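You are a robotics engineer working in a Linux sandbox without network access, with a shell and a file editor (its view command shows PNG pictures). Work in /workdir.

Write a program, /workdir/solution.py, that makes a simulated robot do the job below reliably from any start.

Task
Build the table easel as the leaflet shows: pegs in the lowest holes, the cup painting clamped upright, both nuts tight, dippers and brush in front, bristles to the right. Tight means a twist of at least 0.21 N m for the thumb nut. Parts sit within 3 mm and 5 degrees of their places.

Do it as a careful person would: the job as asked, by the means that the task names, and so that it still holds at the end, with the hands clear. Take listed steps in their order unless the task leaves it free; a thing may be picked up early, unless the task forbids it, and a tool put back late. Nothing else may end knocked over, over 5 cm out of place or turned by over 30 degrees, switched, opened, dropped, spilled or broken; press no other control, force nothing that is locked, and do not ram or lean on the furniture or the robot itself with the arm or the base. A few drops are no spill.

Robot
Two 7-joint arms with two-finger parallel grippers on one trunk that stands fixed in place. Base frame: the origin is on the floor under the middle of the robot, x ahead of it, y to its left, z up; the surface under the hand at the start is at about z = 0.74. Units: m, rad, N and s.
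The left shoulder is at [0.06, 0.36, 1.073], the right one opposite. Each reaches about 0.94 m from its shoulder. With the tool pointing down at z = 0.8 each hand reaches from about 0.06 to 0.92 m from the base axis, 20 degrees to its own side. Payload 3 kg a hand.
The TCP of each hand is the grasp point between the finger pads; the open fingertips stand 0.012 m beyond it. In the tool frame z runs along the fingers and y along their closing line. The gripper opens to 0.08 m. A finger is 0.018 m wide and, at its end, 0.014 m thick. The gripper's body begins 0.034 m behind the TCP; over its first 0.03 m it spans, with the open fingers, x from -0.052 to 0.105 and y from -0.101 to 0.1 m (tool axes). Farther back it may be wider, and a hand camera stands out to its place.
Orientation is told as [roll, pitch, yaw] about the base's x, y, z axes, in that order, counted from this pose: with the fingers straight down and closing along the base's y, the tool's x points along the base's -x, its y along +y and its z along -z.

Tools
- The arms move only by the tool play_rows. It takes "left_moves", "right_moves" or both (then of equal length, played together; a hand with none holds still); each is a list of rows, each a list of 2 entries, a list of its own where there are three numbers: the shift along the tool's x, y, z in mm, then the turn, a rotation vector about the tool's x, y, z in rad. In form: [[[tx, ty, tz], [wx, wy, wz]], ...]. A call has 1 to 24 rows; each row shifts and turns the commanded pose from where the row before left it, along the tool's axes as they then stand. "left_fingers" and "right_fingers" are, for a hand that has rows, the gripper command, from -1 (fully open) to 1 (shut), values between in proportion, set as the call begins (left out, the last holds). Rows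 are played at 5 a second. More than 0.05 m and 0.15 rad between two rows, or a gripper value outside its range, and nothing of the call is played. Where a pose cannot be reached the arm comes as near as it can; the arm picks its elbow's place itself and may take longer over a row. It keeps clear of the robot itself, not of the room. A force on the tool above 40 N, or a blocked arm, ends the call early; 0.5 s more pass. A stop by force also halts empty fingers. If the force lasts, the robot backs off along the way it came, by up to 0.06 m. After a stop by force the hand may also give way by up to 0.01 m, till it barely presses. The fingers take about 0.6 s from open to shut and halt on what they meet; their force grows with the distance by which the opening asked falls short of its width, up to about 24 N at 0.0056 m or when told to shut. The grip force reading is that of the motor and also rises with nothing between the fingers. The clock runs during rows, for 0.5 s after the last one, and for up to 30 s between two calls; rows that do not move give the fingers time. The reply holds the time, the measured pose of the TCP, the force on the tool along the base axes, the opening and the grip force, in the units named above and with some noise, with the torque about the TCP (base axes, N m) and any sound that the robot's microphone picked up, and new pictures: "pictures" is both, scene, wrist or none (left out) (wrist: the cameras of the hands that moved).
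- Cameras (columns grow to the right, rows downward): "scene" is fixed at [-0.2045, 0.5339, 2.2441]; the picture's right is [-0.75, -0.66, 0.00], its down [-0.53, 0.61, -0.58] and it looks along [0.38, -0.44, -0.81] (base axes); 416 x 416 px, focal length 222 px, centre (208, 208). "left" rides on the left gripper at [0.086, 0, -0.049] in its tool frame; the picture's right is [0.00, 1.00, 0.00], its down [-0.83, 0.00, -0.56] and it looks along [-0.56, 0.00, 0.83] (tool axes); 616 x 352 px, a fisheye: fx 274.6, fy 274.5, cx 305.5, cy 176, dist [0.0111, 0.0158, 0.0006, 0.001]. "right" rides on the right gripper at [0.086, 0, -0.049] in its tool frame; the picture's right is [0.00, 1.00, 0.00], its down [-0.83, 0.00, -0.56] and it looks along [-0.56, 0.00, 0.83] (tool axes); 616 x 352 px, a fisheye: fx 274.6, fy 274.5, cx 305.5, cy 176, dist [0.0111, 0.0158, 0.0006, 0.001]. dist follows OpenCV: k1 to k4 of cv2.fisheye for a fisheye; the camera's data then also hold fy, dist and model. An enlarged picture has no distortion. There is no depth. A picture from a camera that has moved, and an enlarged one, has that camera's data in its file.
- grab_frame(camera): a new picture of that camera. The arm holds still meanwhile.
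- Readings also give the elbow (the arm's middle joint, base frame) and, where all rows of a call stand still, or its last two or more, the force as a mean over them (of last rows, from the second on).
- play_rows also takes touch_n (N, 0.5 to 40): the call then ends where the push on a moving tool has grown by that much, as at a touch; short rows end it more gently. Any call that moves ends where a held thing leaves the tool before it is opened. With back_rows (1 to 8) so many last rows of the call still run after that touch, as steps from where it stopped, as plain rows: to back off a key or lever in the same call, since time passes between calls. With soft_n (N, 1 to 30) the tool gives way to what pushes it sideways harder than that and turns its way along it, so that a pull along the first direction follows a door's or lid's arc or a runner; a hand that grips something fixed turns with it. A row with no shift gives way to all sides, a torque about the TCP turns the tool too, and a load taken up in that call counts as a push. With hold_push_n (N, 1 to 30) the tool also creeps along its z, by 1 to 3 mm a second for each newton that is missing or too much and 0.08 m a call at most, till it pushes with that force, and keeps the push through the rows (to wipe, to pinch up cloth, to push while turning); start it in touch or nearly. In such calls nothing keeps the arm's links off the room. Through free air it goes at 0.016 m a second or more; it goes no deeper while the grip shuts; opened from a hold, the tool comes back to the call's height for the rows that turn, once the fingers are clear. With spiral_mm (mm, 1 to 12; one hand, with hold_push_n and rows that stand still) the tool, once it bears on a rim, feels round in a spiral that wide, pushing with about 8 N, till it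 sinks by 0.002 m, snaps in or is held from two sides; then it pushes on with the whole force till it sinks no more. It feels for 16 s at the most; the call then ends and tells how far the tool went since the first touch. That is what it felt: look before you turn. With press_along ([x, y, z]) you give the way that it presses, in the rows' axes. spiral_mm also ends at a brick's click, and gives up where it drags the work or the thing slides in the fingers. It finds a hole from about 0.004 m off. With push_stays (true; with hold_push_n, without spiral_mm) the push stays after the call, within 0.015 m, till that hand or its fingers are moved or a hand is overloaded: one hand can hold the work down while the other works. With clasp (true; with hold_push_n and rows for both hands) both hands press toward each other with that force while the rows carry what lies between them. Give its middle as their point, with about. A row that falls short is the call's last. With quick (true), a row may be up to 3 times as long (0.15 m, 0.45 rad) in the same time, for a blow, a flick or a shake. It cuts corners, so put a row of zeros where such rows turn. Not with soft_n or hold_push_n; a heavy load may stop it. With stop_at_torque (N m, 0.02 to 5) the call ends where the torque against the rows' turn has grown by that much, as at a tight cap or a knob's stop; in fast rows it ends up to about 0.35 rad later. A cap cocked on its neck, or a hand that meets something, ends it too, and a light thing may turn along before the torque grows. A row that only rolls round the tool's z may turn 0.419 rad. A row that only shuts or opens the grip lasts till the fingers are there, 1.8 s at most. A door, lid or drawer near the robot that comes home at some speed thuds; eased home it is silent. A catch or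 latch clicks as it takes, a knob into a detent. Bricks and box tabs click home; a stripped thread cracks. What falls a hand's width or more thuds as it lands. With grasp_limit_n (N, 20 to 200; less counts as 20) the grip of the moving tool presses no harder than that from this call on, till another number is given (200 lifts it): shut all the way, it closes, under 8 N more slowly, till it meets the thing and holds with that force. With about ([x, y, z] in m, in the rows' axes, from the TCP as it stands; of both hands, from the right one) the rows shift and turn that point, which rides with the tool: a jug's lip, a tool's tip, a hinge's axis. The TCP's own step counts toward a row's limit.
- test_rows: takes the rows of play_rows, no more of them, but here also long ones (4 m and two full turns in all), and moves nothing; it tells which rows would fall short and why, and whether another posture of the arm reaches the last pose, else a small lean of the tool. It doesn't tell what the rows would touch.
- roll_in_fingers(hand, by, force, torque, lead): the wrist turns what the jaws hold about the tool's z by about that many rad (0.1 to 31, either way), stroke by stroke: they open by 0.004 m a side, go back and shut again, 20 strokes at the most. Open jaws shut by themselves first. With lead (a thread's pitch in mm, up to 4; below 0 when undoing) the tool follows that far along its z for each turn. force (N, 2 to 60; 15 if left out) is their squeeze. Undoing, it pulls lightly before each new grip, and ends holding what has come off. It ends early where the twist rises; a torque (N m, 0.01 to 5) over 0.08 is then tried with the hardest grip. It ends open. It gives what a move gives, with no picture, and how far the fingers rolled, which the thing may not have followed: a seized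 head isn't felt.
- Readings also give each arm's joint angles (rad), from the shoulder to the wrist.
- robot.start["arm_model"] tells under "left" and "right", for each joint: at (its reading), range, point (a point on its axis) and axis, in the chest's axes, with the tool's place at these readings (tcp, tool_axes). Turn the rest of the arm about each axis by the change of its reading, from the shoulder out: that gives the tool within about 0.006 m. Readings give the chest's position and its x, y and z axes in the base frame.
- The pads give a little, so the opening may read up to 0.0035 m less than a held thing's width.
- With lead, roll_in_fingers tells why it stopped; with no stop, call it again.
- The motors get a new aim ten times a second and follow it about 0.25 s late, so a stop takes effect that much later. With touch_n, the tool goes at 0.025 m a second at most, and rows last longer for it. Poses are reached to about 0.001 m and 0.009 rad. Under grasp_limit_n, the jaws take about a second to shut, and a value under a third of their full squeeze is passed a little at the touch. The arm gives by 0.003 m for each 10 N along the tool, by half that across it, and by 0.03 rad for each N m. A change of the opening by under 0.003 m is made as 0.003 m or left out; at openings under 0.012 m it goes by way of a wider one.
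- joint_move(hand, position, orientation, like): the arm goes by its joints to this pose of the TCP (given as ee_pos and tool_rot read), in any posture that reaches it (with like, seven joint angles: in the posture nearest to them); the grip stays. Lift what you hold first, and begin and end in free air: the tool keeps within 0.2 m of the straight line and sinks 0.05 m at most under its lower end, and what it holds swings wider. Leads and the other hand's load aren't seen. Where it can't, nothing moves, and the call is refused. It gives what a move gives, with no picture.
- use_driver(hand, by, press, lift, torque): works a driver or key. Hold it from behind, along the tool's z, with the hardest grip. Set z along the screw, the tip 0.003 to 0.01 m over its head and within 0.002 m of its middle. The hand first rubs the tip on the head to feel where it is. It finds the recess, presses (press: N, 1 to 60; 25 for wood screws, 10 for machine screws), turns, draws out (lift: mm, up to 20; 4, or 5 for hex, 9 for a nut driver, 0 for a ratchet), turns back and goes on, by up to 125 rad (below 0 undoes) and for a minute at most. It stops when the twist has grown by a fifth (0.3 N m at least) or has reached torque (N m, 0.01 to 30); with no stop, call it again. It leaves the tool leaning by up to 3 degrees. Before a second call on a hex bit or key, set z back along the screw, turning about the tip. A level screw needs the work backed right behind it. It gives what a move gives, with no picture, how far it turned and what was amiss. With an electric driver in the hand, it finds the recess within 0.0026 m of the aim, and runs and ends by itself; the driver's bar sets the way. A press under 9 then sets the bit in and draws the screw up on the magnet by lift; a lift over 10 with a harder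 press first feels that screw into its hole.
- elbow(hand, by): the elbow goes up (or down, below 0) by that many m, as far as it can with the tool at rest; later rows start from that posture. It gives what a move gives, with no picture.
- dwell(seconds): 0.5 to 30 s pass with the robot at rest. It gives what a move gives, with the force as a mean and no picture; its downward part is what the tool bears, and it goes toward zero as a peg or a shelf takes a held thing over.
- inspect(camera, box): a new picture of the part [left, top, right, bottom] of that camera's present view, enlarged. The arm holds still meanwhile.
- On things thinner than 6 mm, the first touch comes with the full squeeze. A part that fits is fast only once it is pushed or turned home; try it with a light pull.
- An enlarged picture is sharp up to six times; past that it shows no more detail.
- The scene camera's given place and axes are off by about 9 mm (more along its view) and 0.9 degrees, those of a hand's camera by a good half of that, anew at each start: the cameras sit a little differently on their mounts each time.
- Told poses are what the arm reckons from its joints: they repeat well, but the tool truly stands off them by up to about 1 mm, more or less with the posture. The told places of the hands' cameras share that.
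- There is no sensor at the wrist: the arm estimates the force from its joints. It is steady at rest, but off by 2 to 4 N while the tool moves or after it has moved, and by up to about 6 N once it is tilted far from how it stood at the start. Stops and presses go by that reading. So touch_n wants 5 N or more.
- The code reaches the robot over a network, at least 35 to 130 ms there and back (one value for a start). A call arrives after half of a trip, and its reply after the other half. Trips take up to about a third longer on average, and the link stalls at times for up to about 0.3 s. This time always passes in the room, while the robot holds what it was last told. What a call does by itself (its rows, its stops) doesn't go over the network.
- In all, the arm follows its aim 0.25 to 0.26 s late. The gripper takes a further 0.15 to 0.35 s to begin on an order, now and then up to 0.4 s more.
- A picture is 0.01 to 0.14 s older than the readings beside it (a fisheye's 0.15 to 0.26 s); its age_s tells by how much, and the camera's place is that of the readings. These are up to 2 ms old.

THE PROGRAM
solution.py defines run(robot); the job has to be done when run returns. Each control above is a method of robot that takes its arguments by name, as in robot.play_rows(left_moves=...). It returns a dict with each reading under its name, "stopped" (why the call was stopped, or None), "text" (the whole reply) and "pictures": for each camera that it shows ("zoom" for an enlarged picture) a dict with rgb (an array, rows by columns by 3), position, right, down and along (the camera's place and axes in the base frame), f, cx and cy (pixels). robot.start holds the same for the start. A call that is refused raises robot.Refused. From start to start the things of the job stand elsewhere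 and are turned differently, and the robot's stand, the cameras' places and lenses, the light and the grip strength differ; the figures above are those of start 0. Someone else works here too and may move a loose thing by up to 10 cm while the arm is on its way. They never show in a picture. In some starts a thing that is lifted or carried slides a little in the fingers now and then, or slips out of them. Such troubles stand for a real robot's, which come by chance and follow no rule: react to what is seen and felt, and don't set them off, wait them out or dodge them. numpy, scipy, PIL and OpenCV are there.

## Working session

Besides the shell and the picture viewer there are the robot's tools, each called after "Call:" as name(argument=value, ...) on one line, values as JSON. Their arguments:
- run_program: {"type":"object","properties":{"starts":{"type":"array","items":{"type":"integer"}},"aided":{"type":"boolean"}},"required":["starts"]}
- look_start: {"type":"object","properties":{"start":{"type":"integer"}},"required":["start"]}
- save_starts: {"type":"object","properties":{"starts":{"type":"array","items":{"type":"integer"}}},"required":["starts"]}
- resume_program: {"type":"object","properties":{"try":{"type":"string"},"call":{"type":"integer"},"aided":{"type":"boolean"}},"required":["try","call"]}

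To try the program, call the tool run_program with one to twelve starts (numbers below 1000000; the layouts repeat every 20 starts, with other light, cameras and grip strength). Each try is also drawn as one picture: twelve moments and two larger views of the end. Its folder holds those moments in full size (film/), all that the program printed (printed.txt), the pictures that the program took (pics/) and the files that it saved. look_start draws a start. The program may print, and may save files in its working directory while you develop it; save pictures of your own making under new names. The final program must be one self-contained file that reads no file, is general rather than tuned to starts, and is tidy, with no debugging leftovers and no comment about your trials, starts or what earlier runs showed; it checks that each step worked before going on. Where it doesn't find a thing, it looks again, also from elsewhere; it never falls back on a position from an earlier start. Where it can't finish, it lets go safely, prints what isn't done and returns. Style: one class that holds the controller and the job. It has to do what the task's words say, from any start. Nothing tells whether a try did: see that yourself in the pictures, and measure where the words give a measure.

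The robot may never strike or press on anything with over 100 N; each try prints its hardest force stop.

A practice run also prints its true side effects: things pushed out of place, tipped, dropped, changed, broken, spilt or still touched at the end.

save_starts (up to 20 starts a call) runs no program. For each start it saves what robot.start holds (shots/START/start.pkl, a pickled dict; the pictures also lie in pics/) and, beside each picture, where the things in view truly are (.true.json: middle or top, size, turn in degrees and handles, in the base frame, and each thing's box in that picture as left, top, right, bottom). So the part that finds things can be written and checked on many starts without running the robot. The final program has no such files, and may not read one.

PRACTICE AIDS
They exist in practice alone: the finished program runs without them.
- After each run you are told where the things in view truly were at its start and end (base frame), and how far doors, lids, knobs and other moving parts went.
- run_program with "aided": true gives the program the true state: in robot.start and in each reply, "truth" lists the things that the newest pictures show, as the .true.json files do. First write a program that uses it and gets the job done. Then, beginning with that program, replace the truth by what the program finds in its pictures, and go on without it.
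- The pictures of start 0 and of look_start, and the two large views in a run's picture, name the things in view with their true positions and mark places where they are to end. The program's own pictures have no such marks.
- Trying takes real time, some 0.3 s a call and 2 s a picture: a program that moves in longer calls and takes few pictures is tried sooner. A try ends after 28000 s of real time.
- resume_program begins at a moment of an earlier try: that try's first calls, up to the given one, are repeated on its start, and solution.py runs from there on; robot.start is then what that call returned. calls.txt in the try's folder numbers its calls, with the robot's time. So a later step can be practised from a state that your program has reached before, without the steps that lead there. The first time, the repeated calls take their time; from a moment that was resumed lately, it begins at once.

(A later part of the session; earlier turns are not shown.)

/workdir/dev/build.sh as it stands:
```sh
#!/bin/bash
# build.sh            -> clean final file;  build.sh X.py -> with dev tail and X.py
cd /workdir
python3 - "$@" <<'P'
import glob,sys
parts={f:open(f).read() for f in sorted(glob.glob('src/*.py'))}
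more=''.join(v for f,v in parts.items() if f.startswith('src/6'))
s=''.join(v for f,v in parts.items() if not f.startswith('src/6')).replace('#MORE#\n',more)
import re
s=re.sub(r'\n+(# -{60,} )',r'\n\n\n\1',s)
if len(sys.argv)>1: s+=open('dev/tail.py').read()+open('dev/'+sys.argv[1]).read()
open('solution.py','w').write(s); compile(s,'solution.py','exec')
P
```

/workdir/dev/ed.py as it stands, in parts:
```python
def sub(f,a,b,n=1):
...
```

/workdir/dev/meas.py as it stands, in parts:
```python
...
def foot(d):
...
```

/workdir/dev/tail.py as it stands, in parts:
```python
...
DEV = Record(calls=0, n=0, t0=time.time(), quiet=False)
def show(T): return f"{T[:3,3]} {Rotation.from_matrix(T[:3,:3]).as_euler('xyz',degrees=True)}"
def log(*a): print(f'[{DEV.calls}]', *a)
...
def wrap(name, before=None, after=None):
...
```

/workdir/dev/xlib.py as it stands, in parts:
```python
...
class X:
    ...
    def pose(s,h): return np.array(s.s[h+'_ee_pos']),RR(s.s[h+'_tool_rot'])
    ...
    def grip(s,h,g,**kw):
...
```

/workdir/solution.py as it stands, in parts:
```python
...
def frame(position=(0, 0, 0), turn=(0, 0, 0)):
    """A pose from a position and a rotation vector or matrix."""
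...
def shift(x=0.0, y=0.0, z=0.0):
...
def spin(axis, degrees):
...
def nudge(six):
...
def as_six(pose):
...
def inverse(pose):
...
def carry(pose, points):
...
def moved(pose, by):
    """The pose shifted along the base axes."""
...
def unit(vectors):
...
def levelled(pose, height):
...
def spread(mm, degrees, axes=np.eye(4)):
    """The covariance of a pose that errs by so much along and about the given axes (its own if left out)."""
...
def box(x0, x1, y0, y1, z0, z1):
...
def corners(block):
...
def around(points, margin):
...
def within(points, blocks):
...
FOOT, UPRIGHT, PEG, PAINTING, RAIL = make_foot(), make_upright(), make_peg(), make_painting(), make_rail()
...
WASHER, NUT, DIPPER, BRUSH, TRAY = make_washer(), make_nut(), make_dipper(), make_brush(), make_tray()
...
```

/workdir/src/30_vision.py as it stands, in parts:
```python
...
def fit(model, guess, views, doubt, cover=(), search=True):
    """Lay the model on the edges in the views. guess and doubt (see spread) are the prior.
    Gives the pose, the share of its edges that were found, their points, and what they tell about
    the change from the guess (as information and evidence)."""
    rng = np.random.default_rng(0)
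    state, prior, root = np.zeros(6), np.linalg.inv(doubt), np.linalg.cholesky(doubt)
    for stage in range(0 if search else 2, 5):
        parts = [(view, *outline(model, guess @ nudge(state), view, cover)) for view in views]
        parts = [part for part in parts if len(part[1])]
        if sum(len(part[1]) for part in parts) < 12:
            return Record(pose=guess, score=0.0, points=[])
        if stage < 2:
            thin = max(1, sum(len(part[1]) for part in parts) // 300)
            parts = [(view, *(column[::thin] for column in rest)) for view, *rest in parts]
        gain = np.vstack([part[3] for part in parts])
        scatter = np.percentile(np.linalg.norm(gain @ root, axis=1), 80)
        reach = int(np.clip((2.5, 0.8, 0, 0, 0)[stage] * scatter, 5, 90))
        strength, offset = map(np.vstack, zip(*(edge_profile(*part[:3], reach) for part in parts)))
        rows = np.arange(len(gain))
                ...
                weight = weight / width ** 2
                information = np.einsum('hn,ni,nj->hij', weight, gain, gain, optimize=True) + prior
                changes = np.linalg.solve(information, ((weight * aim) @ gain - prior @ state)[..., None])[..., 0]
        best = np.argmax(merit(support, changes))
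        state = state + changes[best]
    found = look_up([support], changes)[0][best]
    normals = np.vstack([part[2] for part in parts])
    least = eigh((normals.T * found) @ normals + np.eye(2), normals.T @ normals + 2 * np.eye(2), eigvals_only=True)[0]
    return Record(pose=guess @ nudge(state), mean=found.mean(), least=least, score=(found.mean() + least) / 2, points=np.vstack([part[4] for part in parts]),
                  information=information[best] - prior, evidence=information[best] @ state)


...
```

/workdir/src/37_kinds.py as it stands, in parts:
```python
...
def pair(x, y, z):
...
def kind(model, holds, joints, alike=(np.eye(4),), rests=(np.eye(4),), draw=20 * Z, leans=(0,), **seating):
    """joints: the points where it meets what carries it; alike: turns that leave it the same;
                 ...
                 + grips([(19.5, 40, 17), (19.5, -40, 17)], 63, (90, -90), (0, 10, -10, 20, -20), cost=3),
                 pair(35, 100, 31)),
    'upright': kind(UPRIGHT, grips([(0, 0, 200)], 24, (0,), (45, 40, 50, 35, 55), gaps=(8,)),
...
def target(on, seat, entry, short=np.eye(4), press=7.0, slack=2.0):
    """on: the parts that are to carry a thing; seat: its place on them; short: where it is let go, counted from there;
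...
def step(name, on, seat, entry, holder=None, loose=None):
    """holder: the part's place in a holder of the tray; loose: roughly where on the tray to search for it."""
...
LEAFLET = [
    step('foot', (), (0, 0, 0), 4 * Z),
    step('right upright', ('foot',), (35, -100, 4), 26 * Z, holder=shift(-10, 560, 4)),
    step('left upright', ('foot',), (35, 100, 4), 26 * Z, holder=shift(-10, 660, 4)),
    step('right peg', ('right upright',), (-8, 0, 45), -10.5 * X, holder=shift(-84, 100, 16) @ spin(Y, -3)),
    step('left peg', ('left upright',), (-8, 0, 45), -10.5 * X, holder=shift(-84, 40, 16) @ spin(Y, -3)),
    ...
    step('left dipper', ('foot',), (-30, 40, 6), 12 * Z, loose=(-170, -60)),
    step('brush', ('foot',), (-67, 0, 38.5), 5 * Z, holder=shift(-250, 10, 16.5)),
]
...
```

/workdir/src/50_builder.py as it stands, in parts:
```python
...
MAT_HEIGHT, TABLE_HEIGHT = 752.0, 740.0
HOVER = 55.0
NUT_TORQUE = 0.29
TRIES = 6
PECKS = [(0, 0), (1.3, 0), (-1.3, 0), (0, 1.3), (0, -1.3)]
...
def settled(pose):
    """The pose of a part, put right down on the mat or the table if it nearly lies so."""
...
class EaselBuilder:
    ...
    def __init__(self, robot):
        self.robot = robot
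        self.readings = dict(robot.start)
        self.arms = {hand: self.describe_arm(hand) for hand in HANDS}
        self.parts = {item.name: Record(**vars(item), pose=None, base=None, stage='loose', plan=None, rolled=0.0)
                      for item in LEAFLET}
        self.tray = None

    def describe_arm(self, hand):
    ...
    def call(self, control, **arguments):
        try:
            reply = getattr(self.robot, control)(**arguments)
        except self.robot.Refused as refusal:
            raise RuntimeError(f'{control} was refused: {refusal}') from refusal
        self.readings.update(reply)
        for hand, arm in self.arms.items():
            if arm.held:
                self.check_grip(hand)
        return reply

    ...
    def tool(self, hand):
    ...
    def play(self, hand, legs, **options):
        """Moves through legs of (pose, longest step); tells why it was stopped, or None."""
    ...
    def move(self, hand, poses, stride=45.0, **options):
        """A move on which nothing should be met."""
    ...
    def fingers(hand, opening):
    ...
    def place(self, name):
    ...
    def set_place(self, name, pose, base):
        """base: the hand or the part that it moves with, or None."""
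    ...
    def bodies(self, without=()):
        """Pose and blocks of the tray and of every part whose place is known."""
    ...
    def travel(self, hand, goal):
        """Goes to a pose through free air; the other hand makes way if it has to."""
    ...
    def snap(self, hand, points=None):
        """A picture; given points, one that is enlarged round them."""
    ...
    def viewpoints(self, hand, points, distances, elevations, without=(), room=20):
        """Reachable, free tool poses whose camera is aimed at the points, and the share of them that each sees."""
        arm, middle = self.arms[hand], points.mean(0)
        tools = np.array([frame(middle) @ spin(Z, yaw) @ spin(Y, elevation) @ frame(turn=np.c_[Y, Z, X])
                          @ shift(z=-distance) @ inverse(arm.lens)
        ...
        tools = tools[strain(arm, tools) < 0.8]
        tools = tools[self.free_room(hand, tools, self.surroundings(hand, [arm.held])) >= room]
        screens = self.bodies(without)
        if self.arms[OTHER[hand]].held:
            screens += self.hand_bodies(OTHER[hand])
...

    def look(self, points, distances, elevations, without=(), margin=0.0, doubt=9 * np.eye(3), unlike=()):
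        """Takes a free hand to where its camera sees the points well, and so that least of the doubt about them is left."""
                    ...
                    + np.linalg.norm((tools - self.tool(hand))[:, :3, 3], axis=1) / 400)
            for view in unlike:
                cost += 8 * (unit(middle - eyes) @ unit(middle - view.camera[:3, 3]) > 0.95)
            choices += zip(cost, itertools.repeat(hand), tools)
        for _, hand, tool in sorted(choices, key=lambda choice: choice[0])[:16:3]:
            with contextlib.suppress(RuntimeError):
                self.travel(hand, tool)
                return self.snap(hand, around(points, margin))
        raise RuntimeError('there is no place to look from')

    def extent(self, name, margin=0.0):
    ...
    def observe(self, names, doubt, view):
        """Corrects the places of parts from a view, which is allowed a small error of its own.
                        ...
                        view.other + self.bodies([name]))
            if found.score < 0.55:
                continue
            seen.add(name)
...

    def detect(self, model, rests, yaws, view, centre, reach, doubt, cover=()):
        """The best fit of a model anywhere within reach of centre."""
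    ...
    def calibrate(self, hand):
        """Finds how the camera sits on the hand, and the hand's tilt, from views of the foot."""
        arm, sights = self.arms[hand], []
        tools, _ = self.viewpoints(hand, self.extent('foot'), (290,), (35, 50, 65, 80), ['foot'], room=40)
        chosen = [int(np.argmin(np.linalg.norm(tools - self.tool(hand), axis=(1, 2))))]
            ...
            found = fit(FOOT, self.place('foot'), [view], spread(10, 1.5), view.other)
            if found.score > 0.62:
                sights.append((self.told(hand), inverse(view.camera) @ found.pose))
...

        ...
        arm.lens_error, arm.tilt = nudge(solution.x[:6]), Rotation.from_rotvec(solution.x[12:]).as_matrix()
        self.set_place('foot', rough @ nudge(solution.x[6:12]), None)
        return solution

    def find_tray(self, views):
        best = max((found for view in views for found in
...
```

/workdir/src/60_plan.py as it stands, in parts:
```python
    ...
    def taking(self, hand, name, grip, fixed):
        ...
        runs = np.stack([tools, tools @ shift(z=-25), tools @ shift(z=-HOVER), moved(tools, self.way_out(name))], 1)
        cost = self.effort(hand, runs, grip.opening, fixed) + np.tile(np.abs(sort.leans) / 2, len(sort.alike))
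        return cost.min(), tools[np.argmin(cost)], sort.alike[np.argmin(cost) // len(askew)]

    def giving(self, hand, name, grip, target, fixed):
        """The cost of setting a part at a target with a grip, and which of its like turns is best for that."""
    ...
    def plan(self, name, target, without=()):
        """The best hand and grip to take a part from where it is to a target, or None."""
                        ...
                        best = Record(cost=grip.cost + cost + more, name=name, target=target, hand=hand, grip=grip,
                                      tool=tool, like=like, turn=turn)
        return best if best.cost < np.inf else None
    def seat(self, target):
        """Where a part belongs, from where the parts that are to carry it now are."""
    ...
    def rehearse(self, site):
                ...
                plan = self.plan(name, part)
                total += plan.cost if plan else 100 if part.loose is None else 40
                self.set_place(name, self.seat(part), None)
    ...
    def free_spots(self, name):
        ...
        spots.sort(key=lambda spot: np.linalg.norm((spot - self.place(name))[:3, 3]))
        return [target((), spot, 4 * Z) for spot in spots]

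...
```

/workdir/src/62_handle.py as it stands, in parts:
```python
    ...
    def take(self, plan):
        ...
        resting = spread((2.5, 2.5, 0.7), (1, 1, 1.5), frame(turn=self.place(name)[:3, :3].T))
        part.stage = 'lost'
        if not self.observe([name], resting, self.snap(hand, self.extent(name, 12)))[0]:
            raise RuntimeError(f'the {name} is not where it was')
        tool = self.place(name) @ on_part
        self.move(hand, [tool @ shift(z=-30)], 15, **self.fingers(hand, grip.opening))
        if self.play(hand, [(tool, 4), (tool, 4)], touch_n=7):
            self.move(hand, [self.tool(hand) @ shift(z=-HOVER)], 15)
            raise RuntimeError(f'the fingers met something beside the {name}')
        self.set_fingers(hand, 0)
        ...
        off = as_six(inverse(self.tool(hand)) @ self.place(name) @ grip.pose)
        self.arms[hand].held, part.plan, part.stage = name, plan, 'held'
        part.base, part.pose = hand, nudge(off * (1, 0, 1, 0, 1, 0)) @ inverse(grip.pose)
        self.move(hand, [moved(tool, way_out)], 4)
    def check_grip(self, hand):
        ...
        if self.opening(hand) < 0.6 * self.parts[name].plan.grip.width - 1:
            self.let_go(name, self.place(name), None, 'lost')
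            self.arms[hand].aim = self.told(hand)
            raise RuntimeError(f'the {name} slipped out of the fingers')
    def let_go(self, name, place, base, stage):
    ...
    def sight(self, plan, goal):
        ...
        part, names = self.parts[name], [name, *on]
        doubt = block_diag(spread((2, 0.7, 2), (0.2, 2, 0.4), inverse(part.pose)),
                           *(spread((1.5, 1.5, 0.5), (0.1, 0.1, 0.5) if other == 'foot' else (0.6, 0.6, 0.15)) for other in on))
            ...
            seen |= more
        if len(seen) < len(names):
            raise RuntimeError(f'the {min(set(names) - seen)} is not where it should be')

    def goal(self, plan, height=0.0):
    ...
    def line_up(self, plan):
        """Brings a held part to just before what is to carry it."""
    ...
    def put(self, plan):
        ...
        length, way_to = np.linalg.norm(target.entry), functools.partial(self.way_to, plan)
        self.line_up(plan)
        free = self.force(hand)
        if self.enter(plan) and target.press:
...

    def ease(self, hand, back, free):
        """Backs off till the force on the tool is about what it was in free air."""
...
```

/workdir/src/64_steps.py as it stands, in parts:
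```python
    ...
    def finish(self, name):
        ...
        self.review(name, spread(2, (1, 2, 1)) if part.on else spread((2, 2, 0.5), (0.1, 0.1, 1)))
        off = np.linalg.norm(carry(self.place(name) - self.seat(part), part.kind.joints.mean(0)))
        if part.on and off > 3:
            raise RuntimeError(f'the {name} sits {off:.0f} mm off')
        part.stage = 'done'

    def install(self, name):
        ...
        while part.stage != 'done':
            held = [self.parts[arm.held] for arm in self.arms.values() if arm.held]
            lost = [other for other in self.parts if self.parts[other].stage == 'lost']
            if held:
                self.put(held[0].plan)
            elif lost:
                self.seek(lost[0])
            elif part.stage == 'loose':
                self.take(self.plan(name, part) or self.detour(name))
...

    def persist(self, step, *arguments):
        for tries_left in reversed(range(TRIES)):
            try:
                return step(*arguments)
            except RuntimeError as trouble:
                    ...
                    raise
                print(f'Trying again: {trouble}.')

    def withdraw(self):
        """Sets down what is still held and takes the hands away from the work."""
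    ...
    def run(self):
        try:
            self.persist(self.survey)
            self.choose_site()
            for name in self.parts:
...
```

```bash
cd /workdir; cat dev/tail.py dev/fake.py dev/v.py dev/g.sh
```

```text
# ======================================================== development only
import pickle, os, glob, traceback
np.set_printoptions(precision=2, suppress=True, linewidth=200)
DEV = Record(calls=0, n=0, t0=time.time(), quiet=False)
def show(T): return f"{T[:3,3]} {Rotation.from_matrix(T[:3,:3]).as_euler('xyz',degrees=True)}"
def log(*a): print(f'[{DEV.calls}]', *a)
class Proxy:
    def __init__(s, robot): s.r = robot; s.start = robot.start; s.Refused = robot.Refused
    def __getattr__(s, k):
        def f(**kw):
            r = getattr(s.r, k)(**kw); DEV.calls += 1
            for l in r['text'].split('\n'):
                if l and not l.startswith(('left_','right_','time_s','chest','left joints','right joints','taken','every row')) and 'times; it has' not in l: log('   >>', k, l[:300])
            if r.get('stopped'): log('   STOP', r['stopped'][:200])
            return r
        return f
_snap = EaselBuilder.snap
def snap(self, hand, points=None):
    v = _snap(self, hand, points); v.n = DEV.n; DEV.n += 1
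    d = dict(vars(v)); d['image'] = (v.image * 255).round().astype(np.uint8); d['fits'] = []; d['call'] = DEV.calls
    v.dump = d; pickle.dump(d, open(f'v{v.n:03d}.pkl', 'wb'))
    return v
EaselBuilder.snap = snap
_fit = fit
def fit(model, guess, views, doubt, cover=(), search=True):
    r = _fit(model, guess, views, doubt, cover, search)
    name = [k for k, m in globals().items() if m is model][0]
    for v in views:
        if hasattr(v, 'dump'):
            v.dump['fits'].append(dict(name=name, guess=guess, pose=r.pose, score=r.score, doubt=doubt, cover=list(cover), count=len(r.points)))
            pickle.dump(v.dump, open(f'v{v.n:03d}.pkl', 'wb'))
            if not DEV.quiet: log(f'   fit v{v.n} {name} score {r.score:.2f} n {len(r.points)} change', as_six(inverse(guess) @ r.pose) * [1, 1, 1, 57.3, 57.3, 57.3])
    return r
def wrap(name, before=None, after=None):
    f = getattr(EaselBuilder, name, None)
    if f is None: return
    def g(self, *a, **k):
        if before: before(self, *a, **k)
        r = f(self, *a, **k)
        if after: after(self, r, *a, **k)
        return r
    setattr(EaselBuilder, name, g)
def save(self, tag):
    d = {k: v for k, v in vars(self).items() if k != 'robot'}
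    pickle.dump((d, DEV.calls, DEV.n), open(f'state_{DEV.calls:04d}.pkl', 'wb'))
    log(f'=== STATE {tag} robot time {self.readings["time_s"]} real {time.time() - DEV.t0:.0f}')
def restore(robot, runid, call):
    self = EaselBuilder.__new__(EaselBuilder)
    d, DEV.calls, DEV.n = pickle.load(open(glob.glob(f'/workdir/runs/{runid}*/state_{call:04d}.pkl')[0], 'rb'))
    vars(self).update(d); self.robot = Proxy(robot); self.readings.update(robot.start)
    site = self.parts['foot'].seat
    for item in LEAFLET: vars(self.parts[item.name]).update(vars(item))
    self.parts['foot'].seat = site
    for a in self.arms.values(): a.park = frame(a.shoulder * (1, 1.12, 1) + (350, 0, 50)) @ DOWN
    return self
def quiet(v): DEV.quiet = v
wrap('detect', lambda s, *a, **k: quiet(True), lambda s, r, *a, **k: (quiet(False), log('   detect', np.array([f.score for f in r[:6]]))))
wrap('calibrate', None, lambda s, r, h: log('calib', h, r.x[:3], r.x[3:6] * 1000, 'tilt', r.x[12:] * 1000, 'foot', show(s.place('foot')), 'res', np.abs(r.fun[:-15]).reshape(-1, 6).max(0)))
wrap('find_loose', None, lambda s, r, n, *a, **k: log('found', n, show(s.place(n))))
wrap('find_tray', None, lambda s, r, *a: log('tray', show(s.tray)))
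wrap('observe', None, lambda s, r, n, d, v: [log('   obs', k, show(s.place(k))) for k in n])
wrap('gap_doubt', None, lambda s, r, n, d, p: log('   gap', np.sqrt(np.diag(r)), 'off', as_six(inverse(s.seat(s.parts[n[0]])) @ s.place(n[0]))[:3]) if len(n) > 1 else 0)
def ori(p,yaw=0,pitch=0,roll=0): return frame(p)@spin(Z,yaw)@spin(X,roll)@spin(Y,-pitch)@DOWN
_play = EaselBuilder.play
def play(self, hand, legs, **o):
    r = _play(self, hand, legs, **o)
    if legs[-1][1] < 16:
        d = as_six(inverse(legs[-1][0]) @ self.tool(hand))
        log(f'   play {hand} {o} to', legs[-1][0][:3, 3], 'err', (self.tool(hand) - legs[-1][0])[:3, 3], d[3:] * 1000, 'F', np.array(self.readings[hand + '_contact_force']), f'w {self.opening(hand):.1f}')
    return r
EaselBuilder.play = play
wrap('set_fingers', None, lambda s, r, h, o: log('   fingers', h, o, s.opening(h), s.readings[h + '_grasp_force'], 'F', np.array(s.readings[h + '_contact_force'])))
wrap('take', lambda s, p: log('TAKE', p.name, p.hand, f'{p.cost:.1f}', show(p.tool @ DOWN), 'opening', p.grip.opening))
wrap('put', lambda s, p: log('PUT', p.name))
wrap('choose_site', None, lambda s, r: (log('site', show(inverse(s.tray) @ s.parts['foot'].seat), show(s.parts['foot'].seat)), save(s, 'survey')))
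wrap('install', None, lambda s, r, n, *a, **k: (log('  off seat', as_six(inverse(s.seat(s.parts[n])) @ s.place(n)) * [1, 1, 1, 57.3, 57.3, 57.3]) if s.parts[n].on else 0, save(s, n)))
def swivel(b, hand):
    arm = b.arms[hand]; t = b.told(hand); st = posture(arm, t[None, :3, 3], t[None, :3, 2])
    e = np.array(b.readings[hand + '_elbow']) * 1000
    return f"{hand} tcp {t[:3,3].round()} tw {twist(arm, t[None])[0]:.0f} lean {st.lean[0]:.2f} elbow {e.round()} side {(e - arm.shoulder) @ st.side[0]:.0f} q {np.array(b.readings[hand + '_joint angles'])} t {b.readings['time_s']}"
wrap('follow', None, lambda s, r, h, p, j: log('   went', [tuple(x) for x in p[1:-1, :3, 3].round().astype(int).tolist()], swivel(s, h), 'dq', np.abs(np.array(s.readings[h + '_joint angles']) - j[-1]).max().round(2)))
def steps(robot, runid, call, names, prep=None):
    if runid: b = restore(robot, runid, call)
    else:
        b = EaselBuilder(Proxy(robot)); b.survey(); b.choose_site()
    if prep: prep(b)
    try:
        for n in names: b.persist(b.install, n)
    except Exception:
        log(traceback.format_exc()[-900:]); save(b, 'crash')
    return b
_slide = EaselBuilder.slide
def slide(self, hand, legs, **o):
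    p = self.tool(hand)[:3, 3].copy(); EaselBuilder.play = _play
    try: r = _slide(self, hand, legs, **o)
    finally: EaselBuilder.play = play
    log(f'   slide {hand} {o} by', legs[-1][0], 'left', p + legs[-1][0] - self.tool(hand)[:3, 3], 'F', np.array(self.readings[hand + '_contact_force']), f'w {self.opening(hand):.1f}')
    return r
EaselBuilder.slide = slide

_print = print
def print(*a, **k):
    if a and isinstance(a[0], str) and a[0].startswith(('Trying again', 'Giving up')):
        _print(f'[{DEV.calls}] !!!', *a)
        import sys
        fr = sys._getframe(1)
        if 'self' in fr.f_locals: save(fr.f_locals['self'], 'trouble')
    else: _print(*a, **k)
def whole(robot): EaselBuilder(Proxy(robot)).run()
def onward(robot, runid, call, prep=None):
    b = restore(robot, runid, call); b.survey = b.choose_site = lambda: None
    if prep: prep(b)
    global save
    _save = save
    def save(self, tag):
        k = {n: vars(self).pop(n) for n in ('survey', 'choose_site')}; _save(self, tag); vars(self).update(k)
    b.run()
import subprocess,pickle,json,glob
subprocess.run('cp /workdir/solution.py /tmp/sol_keep.py; /workdir/dev/build.sh; cp /workdir/solution.py /tmp/sol_clean.py; cp /tmp/sol_keep.py /workdir/solution.py',shell=True)
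exec(compile(open('/tmp/sol_clean.py').read(),'/tmp/sol_clean.py','exec'))
np.set_printoptions(precision=2,suppress=True,linewidth=220)
def show(T): return f"{T[:3,3]} {Rotation.from_matrix(T[:3,:3]).as_euler('xyz',degrees=True)}"
def truth(s):
    out={}
    for h in('scene','left','right'):
        for t in json.load(open(f'/workdir/shots/{s}/pics/000_{h}.true.json'))['things']: out[(t['name'],tuple(t['centre']))]=t
    return list(out.values())
def fake(s):
    b=EaselBuilder(Record(start=pickle.load(open(f'/workdir/shots/{s}/start.pkl','rb'))));tr=truth(s)
    g=lambda n:[t for t in tr if t['name']==n]
    P=lambda t:shift(t['centre'][0]*1000,t['centre'][1]*1000,752)@spin(Z,t['yaw']+90)
    p=g('small cup painting')[0];u=g('easel upright')[0];b.tray=P(p)
    for n,part in b.parts.items():
        if part.holder is not None: b.set_place(n,b.tray@part.holder,None)
    for n,k in(('foot','easel foot'),('ledge','dark easel ledge'),('clamp','easel clamp bar'),('rail','easel head rail')): b.set_place(n,P(g(k)[0]),None)
    for n,k in(('nut','thumb nut'),('dipper','small steel dipper')):
        for side,t in zip(('right','left'),sorted(g(k),key=lambda t:-t['centre'][1])): b.set_place(f'{side} {n}',P(t),None)
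    return b
def dry(b,easel,verbose=False):
    out={};b.parts['foot'].seat=easel
    with b.supposing():
        for n,p in b.parts.items():
            out[n]=pl=b.plan(n,p);b.set_place(n,b.seat(p),None)
    return out
NAMES=['body1','body2','blackbox','stalk','link7','bump','camera','wrist1','wrist2','forearm','disc']+['fing']*6
def why(b,hand,name,tools,opening):
    arm=b.arms[hand];best=[]
    mv=np.hstack([arm_solids(arm,tools),solids(tools,finger_blocks(opening))])
    obs={n:solids(b.place(n),p.kind.model.blocks)[0] for n,p in b.parts.items() if n!=name and p.pose is not None}
    obs['tray']=solids(b.tray,TRAY.blocks)[0];obs['room']=solids(b.tray,ROOM_BLOCKS)[0]
    for k in range(mv.shape[1]):
        for n,o in obs.items():
            c=clearance(mv[:,k:k+1],o).min()
            if c<(3 if k>10 else 10): best.append((round(c,1),NAMES[k],n))
    return f"strain {strain(arm,tools).max():.2f} "+str([(float(a),x,y) for a,x,y in sorted(best)[:4]])
def upto(b,easel,name):
    for n,p in b.parts.items():
        if n==name: break
        b.set_place(n,easel if n=='foot' else b.seat(p),None);p.stage='done'
def state(run,call):
    b=EaselBuilder.__new__(EaselBuilder);d,_,_=pickle.load(open(glob.glob(f'/workdir/runs/{run}*/state_{call:04d}.pkl')[0],'rb'));vars(b).update(d)
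    site=b.parts['foot'].seat
    for item in LEAFLET: vars(b.parts[item.name]).update(vars(item))
    b.parts['foot'].seat=site
    return b
def lv(run,i):
    d=pickle.load(open(glob.glob(f'/workdir/runs/{run}*/v{i:03d}.pkl')[0],'rb'));v=Record(**d)
    v.image=d['image'].astype(np.float32)/255;return v
"""python3 dev/v.py RUN 'idx list' cols cell [nofit|crop|name]  -> /tmp/a.png with the fits drawn"""
import sys
exec(open('/workdir/dev/off.py').read())
def lv(run,i):
    d=pickle.load(open(glob.glob(f'/workdir/runs/{run}*/v{i:03d}.pkl')[0],'rb'));v=Record(**d)
    v.image=d['image'].astype(np.float32)/255;v.rgb=(v.image**2*255);return v
def drawv(v,fits,k=2,crop=False):
    im=cv2.resize(np.ascontiguousarray((v.image[...,::-1]**1.5*255).astype(np.uint8)),None,fx=k,fy=k,interpolation=cv2.INTER_CUBIC);A=[]
    for f in fits:
        u,n,_,_=outline(globals()[f['name']],f['pose'],v,f.get('cover',()))
        if not len(u): continue
        s,o=edge_profile(v,u,n,5);s=widened(s,o,.8)[0][:,10];A.append(u)
        for a,b in zip(u,s): cv2.circle(im,tuple(np.round((a+.5)*k-.5).astype(int)),1,(0,255,0) if b>.4 else (0,0,255),-1)
    if crop and A:
        A=np.vstack(A)*k;lo=np.maximum(A.min(0)-40,0).astype(int);hi=(A.max(0)+40).astype(int);im=im[lo[1]:hi[1],lo[0]:hi[0]]
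    return np.ascontiguousarray(im)
if __name__=='__main__' and len(sys.argv)>2:
    a=sys.argv;idx=list(eval(a[2]));mode=a[5] if len(a)>5 else ''
    ims=[]
    for i in idx:
        v=lv(a[1],i);F=[] if mode=='nofit' else v.fits
        if len(F)>6: F=[f for f in F if f['score']>.55]
        ims.append(drawv(v,F,2,mode=='crop'))
    sheet(ims,int(a[3]) if len(a)>3 else 3,int(a[4]) if len(a)>4 else 616,labels=[f'v{i}' for i in idx])
#!/bin/bash
# g.sh RUN_start from-regex n [exclude] [width]
d=$(ls -d /workdir/runs/$1*/ | tail -1); f=$d/log.txt; [ -f $f ] || f=$d/printed.txt
awk "/$2/{f=1} f" $f | grep -v -E "${4:-NOTHING}" | grep -v -E '>> play_rows stopped|head pan|=== STATE trouble' | sed -E 's/ elbow .* t ([0-9.]+) dq/ t \1 dq/; s/went .* (left|right) tcp/went \1/; s/the force on the tool changed by.*/touch/; s/  +/ /g' | cut -c1-${5:-170} | head -$3
```

```bash
cd /workdir; nproc; free -g; cat /tmp/t4.py; cat /tmp/t5.py; cat dev/off.py; ls runs | tail -8; du -sh runs
```

```text
2
               total        used        free      shared  buff/cache   available
Mem:               3           0           3           0           0           3
Swap:              0           0           0
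import sys
exec(open('/workdir/dev/fake.py').read())
R=[]
for f in sorted(glob.glob('/workdir/runs/039*/v0*.pkl'))[int(sys.argv[1])::2]:
    d=pickle.load(open(f,'rb'));v=Record(**d);v.image=d['image'].astype(np.float32)/255
    for x in d['fits']:
        if x['name']=='TRAY' : continue
        r=fit(globals()[x['name']],x['guess'],[v],x['doubt'],x['cover'])
        if r.score: R.append((f[18:],x['name'],len(d['fits']),x['score'],r.mean,r.least,r.pose[:3,3]))
pickle.dump(R,open(f'/tmp/R{sys.argv[1]}.pkl','wb'))
import pickle,numpy as np
np.set_printoptions(precision=2,suppress=True,linewidth=200)
R=sum((pickle.load(open(f'/tmp/R{k}.pkl','rb')) for k in (0,1)),[])
for n in sorted({r[1] for r in R}):
    T=[r for r in R if r[1]==n and r[2]<=3]
    A=np.array([r[3:6] for r in T]);s=(A[:,1]+A[:,2])/2
    print(n,len(T),'old',np.percentile(A[:,0],[0,5,20,50]),'mean',np.percentile(A[:,1],[0,5,20,50]),'least',np.percentile(A[:,2],[0,5,20,50]),'score',np.percentile(s,[0,5,20,50]))
    print('     ',[(T[i][0][:-4],round(float(A[i,1]),2),round(float(A[i,2]),2)) for i in np.argsort(s)[:5] if s[i]<.6])
for r in R:
    if r[0]=='start5/v014.pkl' and r[4]>.5: print(r[1],np.array(r[3:6]),r[6])
"""offline helpers on top of the source parts"""
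import glob,pickle,sys,json
for f in sorted(glob.glob('/workdir/src/[123]*.py')): exec(compile(open(f).read(),f,'exec'))
sys.path.insert(0,'/workdir/dev')
from sheet import sheet
np.set_printoptions(precision=2,suppress=True,linewidth=200)
K6=np.array([1,1,1,1000,1000,1000])
def mkview(p,fix=np.eye(4)):
    told=frame(np.array(p['position'])*1000,Rotation.from_matrix(np.c_[p['right'],p['down'],p['along']]).as_matrix())
    tool=frame(p['tcp']*1000,p['R']);w=p['width']*500
    im=cv2.GaussianBlur(np.sqrt(p['rgb'].astype(np.float32)/255),(0,0),.7)
    return Record(image=im,rgb=p['rgb'],told=told,camera=told@fix,f=p['f'],centre=np.array([p['cx'],p['cy']])-.5,dist=p.get('dist'),tool=tool,grain=0.015,raw=p,
        hand=(tool,np.array([box(-16,16,s*(w-6),s*(w+32),-40,18) for s in(-1,1)])))
def loadv(run,i,fix=np.eye(4)):
    return mkview(pickle.load(open(glob.glob(f'/workdir/runs/{run}*/p{i:03d}_*.pkl')[0],'rb')),fix)
def draw(v,items,k=2,crop=False,cover=()):
    im=cv2.resize(np.ascontiguousarray(((v.rgb[...,::-1]/255)**.75*255).astype(np.uint8)),None,fx=k,fy=k,interpolation=cv2.INTER_CUBIC);A=[]
    for m,T in items:
        u,n,_,_=outline(m,T,v,cover)
        if not len(u): continue
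        s,o=edge_profile(v,u,n,5);s=widened(s,o,.8)[0][:,10];A.append(u)
        for a,b in zip(u,s): cv2.circle(im,tuple(np.round((a+.5)*k-.5).astype(int)),1,(0,255,0) if b>.4 else (0,0,255),-1)
    if crop and A:
        A=np.vstack(A)*k;lo=np.maximum(A.min(0)-40,0).astype(int);hi=(A.max(0)+40).astype(int);im=im[lo[1]:hi[1],lo[0]:hi[0]]
    return np.ascontiguousarray(im)
def show(T): return f"{T[:3,3]} {Rotation.from_matrix(T[:3,:3]).as_euler('xyz',degrees=True)}"
def shot(s,h):
    st=pickle.load(open(f'/workdir/shots/{s}/start.pkl','rb'));p=dict(st['pictures'][h])
    p['tcp']=np.array(st[h+'_ee_pos']);p['R']=Rotation.from_euler('xyz',st[h+'_tool_rot']).as_matrix()@np.diag([-1.,1,-1]);p['width']=.08
    return mkview(p)
def truth(s):
    out={}
    for h in('scene','left','right'):
        for t in json.load(open(f'/workdir/shots/{s}/pics/000_{h}.true.json'))['things']: out[(t['name'],tuple(t['centre']))]=t
    return list(out.values())
037_start5
038_start13
039_start13
039_start20
039_start22
039_start36
039_start5
039_start9
1.5G	runs
```

```bash
cd /workdir; python3 /tmp/t5.py
```

```text
BRUSH 9 old [0.64 0.64 0.66 0.75] mean [0.63 0.64 0.67 0.75] least [0.5  0.51 0.54 0.63] score [0.58 0.58 0.63 0.68]
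      [('start36/v090', 0.66, 0.5), ('start36/v091', 0.63, 0.55)]
CLAMP 16 old [0.33 0.35 0.38 0.79] mean [0.34 0.34 0.38 0.79] least [0.09 0.12 0.3  0.7 ] score [0.22 0.23 0.33 0.74]
      [('start5/v051', 0.36, 0.09), ('start5/v045', 0.34, 0.13), ('start5/v049', 0.34, 0.3), ('start5/v047', 0.39, 0.28), ('start5/v043', 0.38, 0.31)]
DIPPER 17 old [0.64 0.66 0.68 0.76] mean [0.65 0.67 0.7  0.76] least [0.52 0.53 0.58 0.7 ] score [0.6  0.61 0.65 0.74]
      []
FOOT 128 old [0.29 0.76 0.8  0.85] mean [0.29 0.75 0.8  0.85] least [0.19 0.71 0.76 0.82] score [0.24 0.73 0.78 0.83]
      [('start13/v018', 0.29, 0.19)]
LEDGE 35 old [0.58 0.61 0.7  0.8 ] mean [0.58 0.61 0.7  0.8 ] least [0.53 0.58 0.68 0.76] score [0.56 0.59 0.69 0.79]
      [('start5/v042', 0.58, 0.53), ('start9/v093', 0.59, 0.56)]
NUT 27 old [0.07 0.27 0.76 0.81] mean [0.07 0.28 0.76 0.81] least [0.07 0.24 0.68 0.74] score [0.07 0.26 0.72 0.78]
      [('start9/v073', 0.07, 0.07), ('start36/v072', 0.1, 0.08)]
PAINTING 20 old [0.69 0.74 0.77 0.85] mean [0.69 0.74 0.77 0.85] least [0.51 0.56 0.64 0.73] score [0.6  0.69 0.73 0.78]
      []
PEG 36 old [0.7  0.73 0.76 0.85] mean [0.7  0.72 0.78 0.86] least [0.54 0.61 0.67 0.75] score [0.63 0.66 0.73 0.82]
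      []
RAIL 12 old [0.76 0.77 0.79 0.81] mean [0.77 0.78 0.79 0.81] least [0.72 0.73 0.76 0.79] score [0.74 0.76 0.77 0.81]
      []
UPRIGHT 148 old [0.37 0.56 0.66 0.76] mean [0.32 0.52 0.65 0.74] least [0.24 0.41 0.5  0.54] score [0.32 0.48 0.58 0.65]
      [('start9/v049', 0.32, 0.31), ('start36/v060', 0.55, 0.26), ('start36/v051', 0.58, 0.24), ('start9/v068', 0.44, 0.44), ('start36/v036', 0.5, 0.41)]
WASHER 20 old [0.74 0.75 0.8  0.86] mean [0.75 0.75 0.79 0.86] least [0.62 0.65 0.69 0.79] score [0.69 0.7  0.76 0.83]
      []
LEDGE [0.73 0.73 0.72] [621.59 450.77 752.18]
LEDGE [0.52 0.53 0.5 ] [716.46 409.62 749.45]
LEDGE [0.54 0.54 0.22] [625.06 426.3  751.88]
LEDGE [0.54 0.54 0.26] [616.83 484.88 752.16]
LEDGE [0.55 0.55 0.51] [621.67 450.39 752.07]
LEDGE [0.74 0.73 0.72] [621.6  450.76 752.13]
LEDGE [0.51 0.51 0.39] [723.04 414.24 733.03]
LEDGE [0.62 0.62 0.08] [550.84 326.83 748.89]
LEDGE [0.55 0.55 0.43] [603.42 448.29 750.13]
LEDGE [0.51 0.51 0.23] [607.55 423.69 749.98]
LEDGE [0.73 0.73 0.72] [621.56 450.76 752.18]
LEDGE [0.53 0.53 0.5 ] [716.51 409.65 749.4 ]
LEDGE [0.51 0.51 0.24] [604.26 415.61 754.27]
LEDGE [0.73 0.73 0.72] [621.61 450.78 752.2 ]
LEDGE [0.54 0.55 0.22] [625.12 426.29 751.77]
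LEDGE [0.55 0.55 0.23] [618.32 475.44 751.76]
LEDGE [0.66 0.66 0.19] [632.86 456.9  736.25]
LEDGE [0.5  0.5  0.17] [627.   475.82 747.44]
LEDGE [0.58 0.56 0.14] [637.31 424.43 736.27]
LEDGE [0.55 0.56 0.52] [621.67 450.39 752.08]
LEDGE [0.55 0.56 0.52] [621.67 450.37 752.07]
CLAMP [0.76 0.76 0.74] [714.05 409.74 752.75]
CLAMP [0.65 0.65 0.64] [617.85 450.18 756.35]
CLAMP [0.72 0.72 0.07] [548.14 356.53 750.62]
CLAMP [0.77 0.77 0.08] [547.89 334.51 756.53]
CLAMP [0.72 0.72 0.07] [549.81 411.22 751.62]
CLAMP [0.53 0.53 0.3 ] [594.45 444.78 758.22]
CLAMP [0.76 0.76 0.08] [547.96 341.16 754.82]
CLAMP [0.69 0.69 0.61] [714.06 409.69 752.82]
RAIL [0.87 0.87 0.69] [794.25 500.14 752.65]
RAIL [0.53 0.52 0.34] [604.28 446.64 747.57]
RAIL [0.52 0.53 0.35] [604.02 449.06 747.62]
RAIL [0.51 0.52 0.26] [647.69 446.05 758.1 ]
RAIL [0.52 0.52 0.26] [643.31 461.01 754.62]
RAIL [0.74 0.74 0.25] [798.86 481.25 752.47]
```

```bash
cd /workdir; df -h /workdir | tail -1; cat > /tmp/e.py <<'EOF'
exec(open('/workdir/dev/ed.py').read())
V='src/30_vision.py';B='src/50_builder.py';P='src/60_plan.py';H='src/62_handle.py';S='src/64_steps.py';K='src/37_kinds.py'
sub(V,'''    Gives the pose, the share of its edges that were found, their points, and what they tell about
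    the change from the guess (as information and evidence)."""''','''    Gives the pose, the share of its edges that were found, a score that asks for edges in every direction,
    their points, and what they tell about the change from the guess (as information and evidence)."""''')
sub(V,"Record(pose=guess, score=0.0, points=[])","Record(pose=guess, share=0.0, score=0.0, points=[])")
sub(V,'''mean=found.mean(), least=least, score=(found.mean() + least) / 2, points=np.vstack([part[4] for part in parts]),
''','''share=found.mean(), score=(found.mean() + least) / 2,
                  points=np.vstack([part[4] for part in parts]),
''')
sub(K,"pair(35, 100, 31)),","pair(35, 100, 31), press=12, slack=15),")
sub(K,"step('foot', (), (0, 0, 0), 4 * Z),","step('foot', (), (0, 0, 0), 10 * Z, loose=(-150, 280)),")
sub(K,"(-67, 0, 38.5)","(-67, 0, 38)")
sub(P,"return [target((), spot, 4 * Z) for spot in spots]","return [target((), spot, 10 * Z, slack=15) for spot in spots]")
sub(P,"100 if part.loose is None else 40","40 if part.holder is None else 100")
sub(P,'''+ np.tile(np.abs(sort.leans) / 2, len(sort.alike))
''','''+ np.tile(np.abs(sort.leans) / 2, len(sort.alike))
        for missed in self.missed:
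            cost += 10 * (np.linalg.norm((tools - missed)[:, :3, 3], axis=1) < 8)
''')
sub(P,"tool=tool, like=like, turn=turn)","tool=tool, like=like, turn=turn, attempts=0)")
sub(B,"TRIES = 6","TRIES = 8")
sub(B,'''stage='loose', plan=None, rolled=0.0)
                      for item in LEAFLET}
        self.tray = None
''','''stage='loose', lost=False, plan=None,
                                        taken_from=None, doubted=False, rolled=0.0) for item in LEAFLET}
        self.tray = None
        self.last_eye, self.shunned, self.missed = None, [], []
''')
sub(B,'''        screens = self.bodies(without)
''','''        screens = self.bodies(without)
''')
sub(B,'''            for view in unlike:
                cost += 8 * (unit(middle - eyes) @ unit(middle - view.camera[:3, 3]) > 0.95)
''','''            for eye in [view.camera[:3, 3] for view in unlike] + self.shunned:
                cost += 8 * (unit(middle - eyes) @ unit(middle - eye) > 0.95)
''')
sub(B,'''                self.travel(hand, tool)
                return self.snap(hand, around(points, margin))
''','''                self.travel(hand, tool)
                self.last_eye = (tool @ self.arms[hand].lens)[:3, 3]
                return self.snap(hand, around(points, margin))
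''')
sub(B,"if found.score < 0.55:\n                continue","if found.share < 0.53:\n                continue")
sub(B,"if found.score > 0.62:","if found.share > 0.62:")
sub(B,'''        arm, sights = self.arms[hand], []
''','''        arm, foot, sights = self.arms[hand], self.parts['foot'], []
        if foot.lost:
            self.seek('foot')
        foot.lost = True
''')
sub(B,'''        self.set_place('foot', rough @ nudge(solution.x[6:12]), None)
''','''        self.set_place('foot', rough @ nudge(solution.x[6:12]), None)
        foot.lost = False
''')
s=open('/workdir/'+B).read();i=s.index("    def find_tray(self, views):");j=s.index("#MORE#")
s=s[:i]+'''    def find_tray(self, view):
        best = self.detect(TRAY, [shift(z=MAT_HEIGHT)], range(-15, 16), view, np.array([870.0, -280, 0]),
                           (130, 220), spread(8, 1.5))[0]
        if best.share > 0.55:
            self.set_tray(best.pose)
        return best.share > 0.55

    def set_tray(self, pose):
        self.tray = levelled(pose, MAT_HEIGHT)
        for name, part in self.parts.items():
            if part.holder is not None:
                self.set_place(name, self.tray @ part.holder, None)

    def find_loose(self, name, view, centre, reach):
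        """Searches a view for a part that lies on the mat, on the table or across the mat's edge."""
        sort, finds = self.parts[name].kind, []
        model, others = sort.model, self.bodies([name])[:-1]
        yaws = range(0, 360 // len(sort.alike), 3) if len(sort.alike) < 3 else [0]
        doubt = spread((5, 5, 3), (8, 3, 2)) if len(yaws) > 1 else spread((2, 2, 1.5), 1)
        tipped = [shift(z=MAT_HEIGHT - 2) @ spin(Y, tip) for tip in (-20, -10, 10, 20) if len(yaws) > 1]
        for rests in ([shift(z=MAT_HEIGHT)], [shift(z=TABLE_HEIGHT), *tipped]):
            more = self.detect(model, rests, yaws, view, centre, reach, doubt, view.other)
            if len(sort.alike) == 1:
                more += [fit(model, found.pose @ spin(Z, 180), [view], doubt, view.other) for found in more[:2]]
            finds += [found for found in more if found.score > 0.56 and not any(
                within(carry(inverse(pose) @ found.pose, [model.bounds.mean(0)]), blocks) for pose, blocks in others)]
            if any(found.score > 0.7 for found in finds):
                break
        if finds:
            self.set_place(name, settled(max(finds, key=lambda found: found.score).pose), None)
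        return bool(finds)

    def scan(self, name, start):
        """Searches the table for a part, patch by patch, beginning round a point."""
        patches = [carry(self.tray, (x, y, 0)) for x in (-270, -90) for y in range(-120, 800, 210)]
        start = np.r_[start[:2], MAT_HEIGHT]
        radius, views = 120 + np.abs(self.parts[name].kind.model.bounds[:, :2]).max(), []
        for centre in [start, start, *sorted(patches, key=lambda patch: np.linalg.norm(patch - start))]:
            area = centre + corners(box(-radius, radius, -radius, radius, 0, 0))
            with contextlib.suppress(RuntimeError):
                views.append(self.look(area, (380,), (65, 75), self.parts, unlike=views[-1:]))
                if self.find_loose(name, views[-1], centre, 130):
                    return
        raise RuntimeError(f'the {name} was not found')

    def find_at(self, name, guess, doubt):
        """Looks whether a part is about where it is guessed to be."""
        model = self.parts[name].kind.model
        view = self.look(carry(guess, corners(model.bounds)), (260, 340), (30, 45, 60), [name], 35)
        found = fit(model, guess, [view], doubt, view.other + self.bodies([name]))
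        if found.score > 0.58:
            self.set_place(name, found.pose, None)
        return found.score > 0.58

    def seek(self, name):
        """Finds a part again: at its seat or in its holder if it was last known near them, or else on the table."""
        part, last = self.parts[name], self.place(name)

        def near(place):
            return np.linalg.norm((last - place)[:2, 3]) < 40

        if part.on and part.plan and near(self.seat(part)) and self.find_at(name, self.seat(part), spread(5, 3)):
            self.set_place(name, self.place(name), 'foot')
            part.stage = 'set' if self.offset(name) < 3 + np.linalg.norm(part.short[:3, 3]) else 'loose'
        else:
            holder = None if part.holder is None else self.tray @ part.holder
            if holder is None or not near(holder) or not self.find_at(name, holder, spread(4, 4)):
                self.scan(name, last[:3, 3])
            part.stage = part.stage if name == 'foot' else 'loose'
        part.lost = False

    def find_all(self, names, view, reach):
        for name in names:
            centre = carry(self.tray, (*self.parts[name].loose, 0))
            if not self.find_loose(name, view, centre, reach):
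                self.scan(name, centre)

    def find_mat_and_foot(self):
        for aside in ((0, 0, 0), (-80, 0, 30), (0, -100, 30), (0, 100, 30)):
            self.move('right', [moved(self.arms['right'].first, aside)])
            if self.find_tray(self.snap('right')):
                return self.find_all(['foot'], self.snap('left'), (200, 260))
        raise RuntimeError('the mat was not found')

    def find_the_rest(self):
        small = self.look(carry(self.tray, corners(box(-285, 35, -130, 150, 0, 0))), (380,), (55, 65), self.parts)
        if not self.find_tray(small):
            raise RuntimeError('the mat was not found again')
        view = self.snap(small.by, carry(self.tray, corners(box(-230, -110, -130, 150, 0, 30))))
        self.find_all(('right nut', 'left nut', 'right dipper', 'left dipper'), view, 110)
        view = self.look(carry(self.tray, corners(box(-360, -40, 430, 800, 0, 0))), (380,), (65, 75), self.parts)
        self.find_all(('ledge', 'clamp', 'rail'), view, 160)
        self.set_tray(fit(TRAY, self.tray, [small, view], spread((2, 2, 0.5), (0.05, 0.05, 0.5))).pose)

    def survey(self):
        self.persist(self.find_mat_and_foot)
        for hand in ('right', 'left'):
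            self.persist(self.calibrate, hand)
        self.persist(self.find_the_rest)
'''+s[j:]
open('/workdir/'+B,'w').write(s)

sub(H,"        part.stage = 'lost'\n        if not self.observe([name], resting","        part.lost = True\n        if not self.observe([name], resting")
sub(H,'''        self.move(hand, [tool @ shift(z=-30)], 15, **self.fingers(hand, grip.opening))
        if self.play(hand, [(tool, 4), (tool, 4)], touch_n=7):
            self.move(hand, [self.tool(hand) @ shift(z=-HOVER)], 15)
            raise''','''        for opening in (grip.opening, grip.width + 4):
            self.move(hand, [tool @ shift(z=-30)], 15, **self.fingers(hand, opening))
            if not self.play(hand, [(tool, 4), (tool, 4)], touch_n=7):
                break
        else:
            self.missed.append(tool)
            self.move(hand, [tool @ shift(z=-HOVER)], 15)
            raise''')
sub(H,'''        self.arms[hand].held, part.plan, part.stage = name, plan, 'held'
''','''        place = self.place(name)
        part.taken_from = part if part.base else target((), place, place[:3, :3].T @ way_out, slack=12)
        self.arms[hand].held, part.plan, part.stage, part.lost = name, plan, 'held', False
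''')
sub(H,'''            self.let_go(name, self.place(name), None, 'lost')
''','''            self.let_go(name, self.place(name), None, 'loose')
            self.parts[name].lost = True
''')
sub(H,'''        doubt = block_diag(spread((2, 0.7, 2), (0.2, 2, 0.4), inverse(part.pose)),''','''        doubt = block_diag(spread((2, 0.7, 2), (0.2, 2, 0.4), inverse(part.pose)) * plan.attempts ** 2,''')
sub(H,'''        if len(seen) < len(names):
            raise''','''        if len(seen) < len(names):
            self.parts['foot'].lost = not seen.issuperset(on)
            raise''')
sub(H,'''        self.line_up(plan)
        free =''','''        plan.attempts += 1
        self.line_up(plan)
        free =''')
sub(H,'''    def ease(self''','''    def put_back(self, plan):
        """Sets a held part down where it was taken."""
        plan.target, plan.turn = self.parts[plan.name].taken_from, np.eye(4)
        self.put(plan)

    def ease(self''')
sub(H,'''        part.stage = 'lost'
        raise RuntimeError(f'the {name} is not where it was put')
''','''        part.lost = True
        raise RuntimeError(f'the {name} is not where it was put')

    def offset(self, name):
        """How far a part is from its seat."""
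        part = self.parts[name]
        return np.linalg.norm(carry(self.place(name) - self.seat(part), part.kind.joints.mean(0)))
''')
sub(S,'''        off = np.linalg.norm(carry(self.place(name) - self.seat(part), part.kind.joints.mean(0)))
        if part.on and off > 3:
            raise RuntimeError(f'the {name} sits {off:.0f} mm off')
''','''        if part.on and self.offset(name) > 3:
            if part.doubted and part.kind.model not in (PEG, NUT):
                part.stage = 'loose'
            part.doubted = not part.doubted
            raise RuntimeError(f'the {name} seems to sit {self.offset(name):.0f} mm off')
''')
sub(S,"if part.doubted and part.kind.model not in (PEG, NUT):","if part.doubted and part.kind.model is not PEG and part.kind.model is not NUT:")
sub(S,'''            held = [self.parts[arm.held] for arm in self.arms.values() if arm.held]
            lost = [other for other in self.parts if self.parts[other].stage == 'lost']
            if held:
                self.put(held[0].plan)
            elif lost:
                self.seek(lost[0])
''','''            lost = [other for other in self.parts if self.parts[other].lost]
            held = [self.parts[arm.held].plan for arm in self.arms.values() if arm.held]
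            if lost:
                self.seek(lost[0])
            elif held and held[0].attempts < 3:
                self.put(held[0])
            elif held:
                self.put_back(held[0])
''')
sub(S,'''    def persist(self, step, *arguments):
        for tries''','''    def persist(self, step, *arguments):
        """Tries a step several times, avoiding the viewpoints and grips that have failed."""
        self.shunned, self.missed = [], []
        for tries''')
sub(S,'''                print(f'Trying again: {trouble}.')
''','''                print(f'Trying again: {trouble}.')
                self.shunned += [] if self.last_eye is None else [self.last_eye]
''')
sub(S,'''        for hand, arm in self.arms.items():
            self.travel(hand, arm.park)
''','''        for arm in self.arms.values():
            if arm.held:
                self.put_back(self.parts[arm.held].plan)
        for hand, arm in self.arms.items():
            self.travel(hand, arm.park)
''')
sub(S,"            self.persist(self.survey)\n","            self.survey()\n")

T='dev/tail.py'
sub(T,"def log(*a): print(f'[{DEV.calls}]', *a)","_print = print\ndef log(*a):\n    with open('log.txt', 'a') as f: _print(f'[{DEV.calls}]', *a, file=f)\ndef say(*a): log(*a); _print(f'[{DEV.calls}]', *a)")
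sub(T,'''
_print = print
def print(*a, **k):
    if a and isinstance(a[0], str) and a[0].startswith(('Trying again', 'Giving up')):
        _print(f'[{DEV.calls}] !!!', *a)''','''
def sight_before(s, p, g): DEV.held = s.parts[p.name].pose.copy()
def sight_after(s, r, p, g):
    d = as_six(frame(p.grip.pose[:3, 3] * 0) @ s.parts[p.name].pose @ inverse(DEV.held)) * [1, 1, 1, 57.3, 57.3, 57.3]
    log('   INHAND', p.name, d)
wrap('sight', sight_before, sight_after)
wrap('seek', lambda s, n: log('SEEK', n, show(s.place(n))), lambda s, r, n: log('   sought', n, s.parts[n].stage, show(s.place(n))))
def print(*a, **k):
    if a and isinstance(a[0], str) and a[0].startswith(('Trying again', 'Giving up')):
        say('!!!', *a)''')
sub(T,"    else: _print(*a, **k)","    else: say(*a)")
sub(T,"wrap('find_loose', None, lambda s, r, n, *a, **k: log('found', n, show(s.place(n))))","wrap('find_loose', None, lambda s, r, n, *a, **k: log('found', n, show(s.place(n)) if r else 'NOT'))")
sub(T,"log('tray', show(s.tray)))","log('tray', r and show(s.tray)))")
sub(T,"score {r.score:.2f} n","share {r.share:.2f} score {r.score:.2f} n")
sub(T,"score=r.score, doubt","score=r.score, share=r.share, doubt")
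EOF
python3 /tmp/e.py && cat dev/x.py && dev/build.sh x.py && python3 -m pyflakes solution.py 2>/dev/null | head
```

```text
/dev/vda        252G  3.0G   79G   4% /
def run(robot): whole(robot)
```

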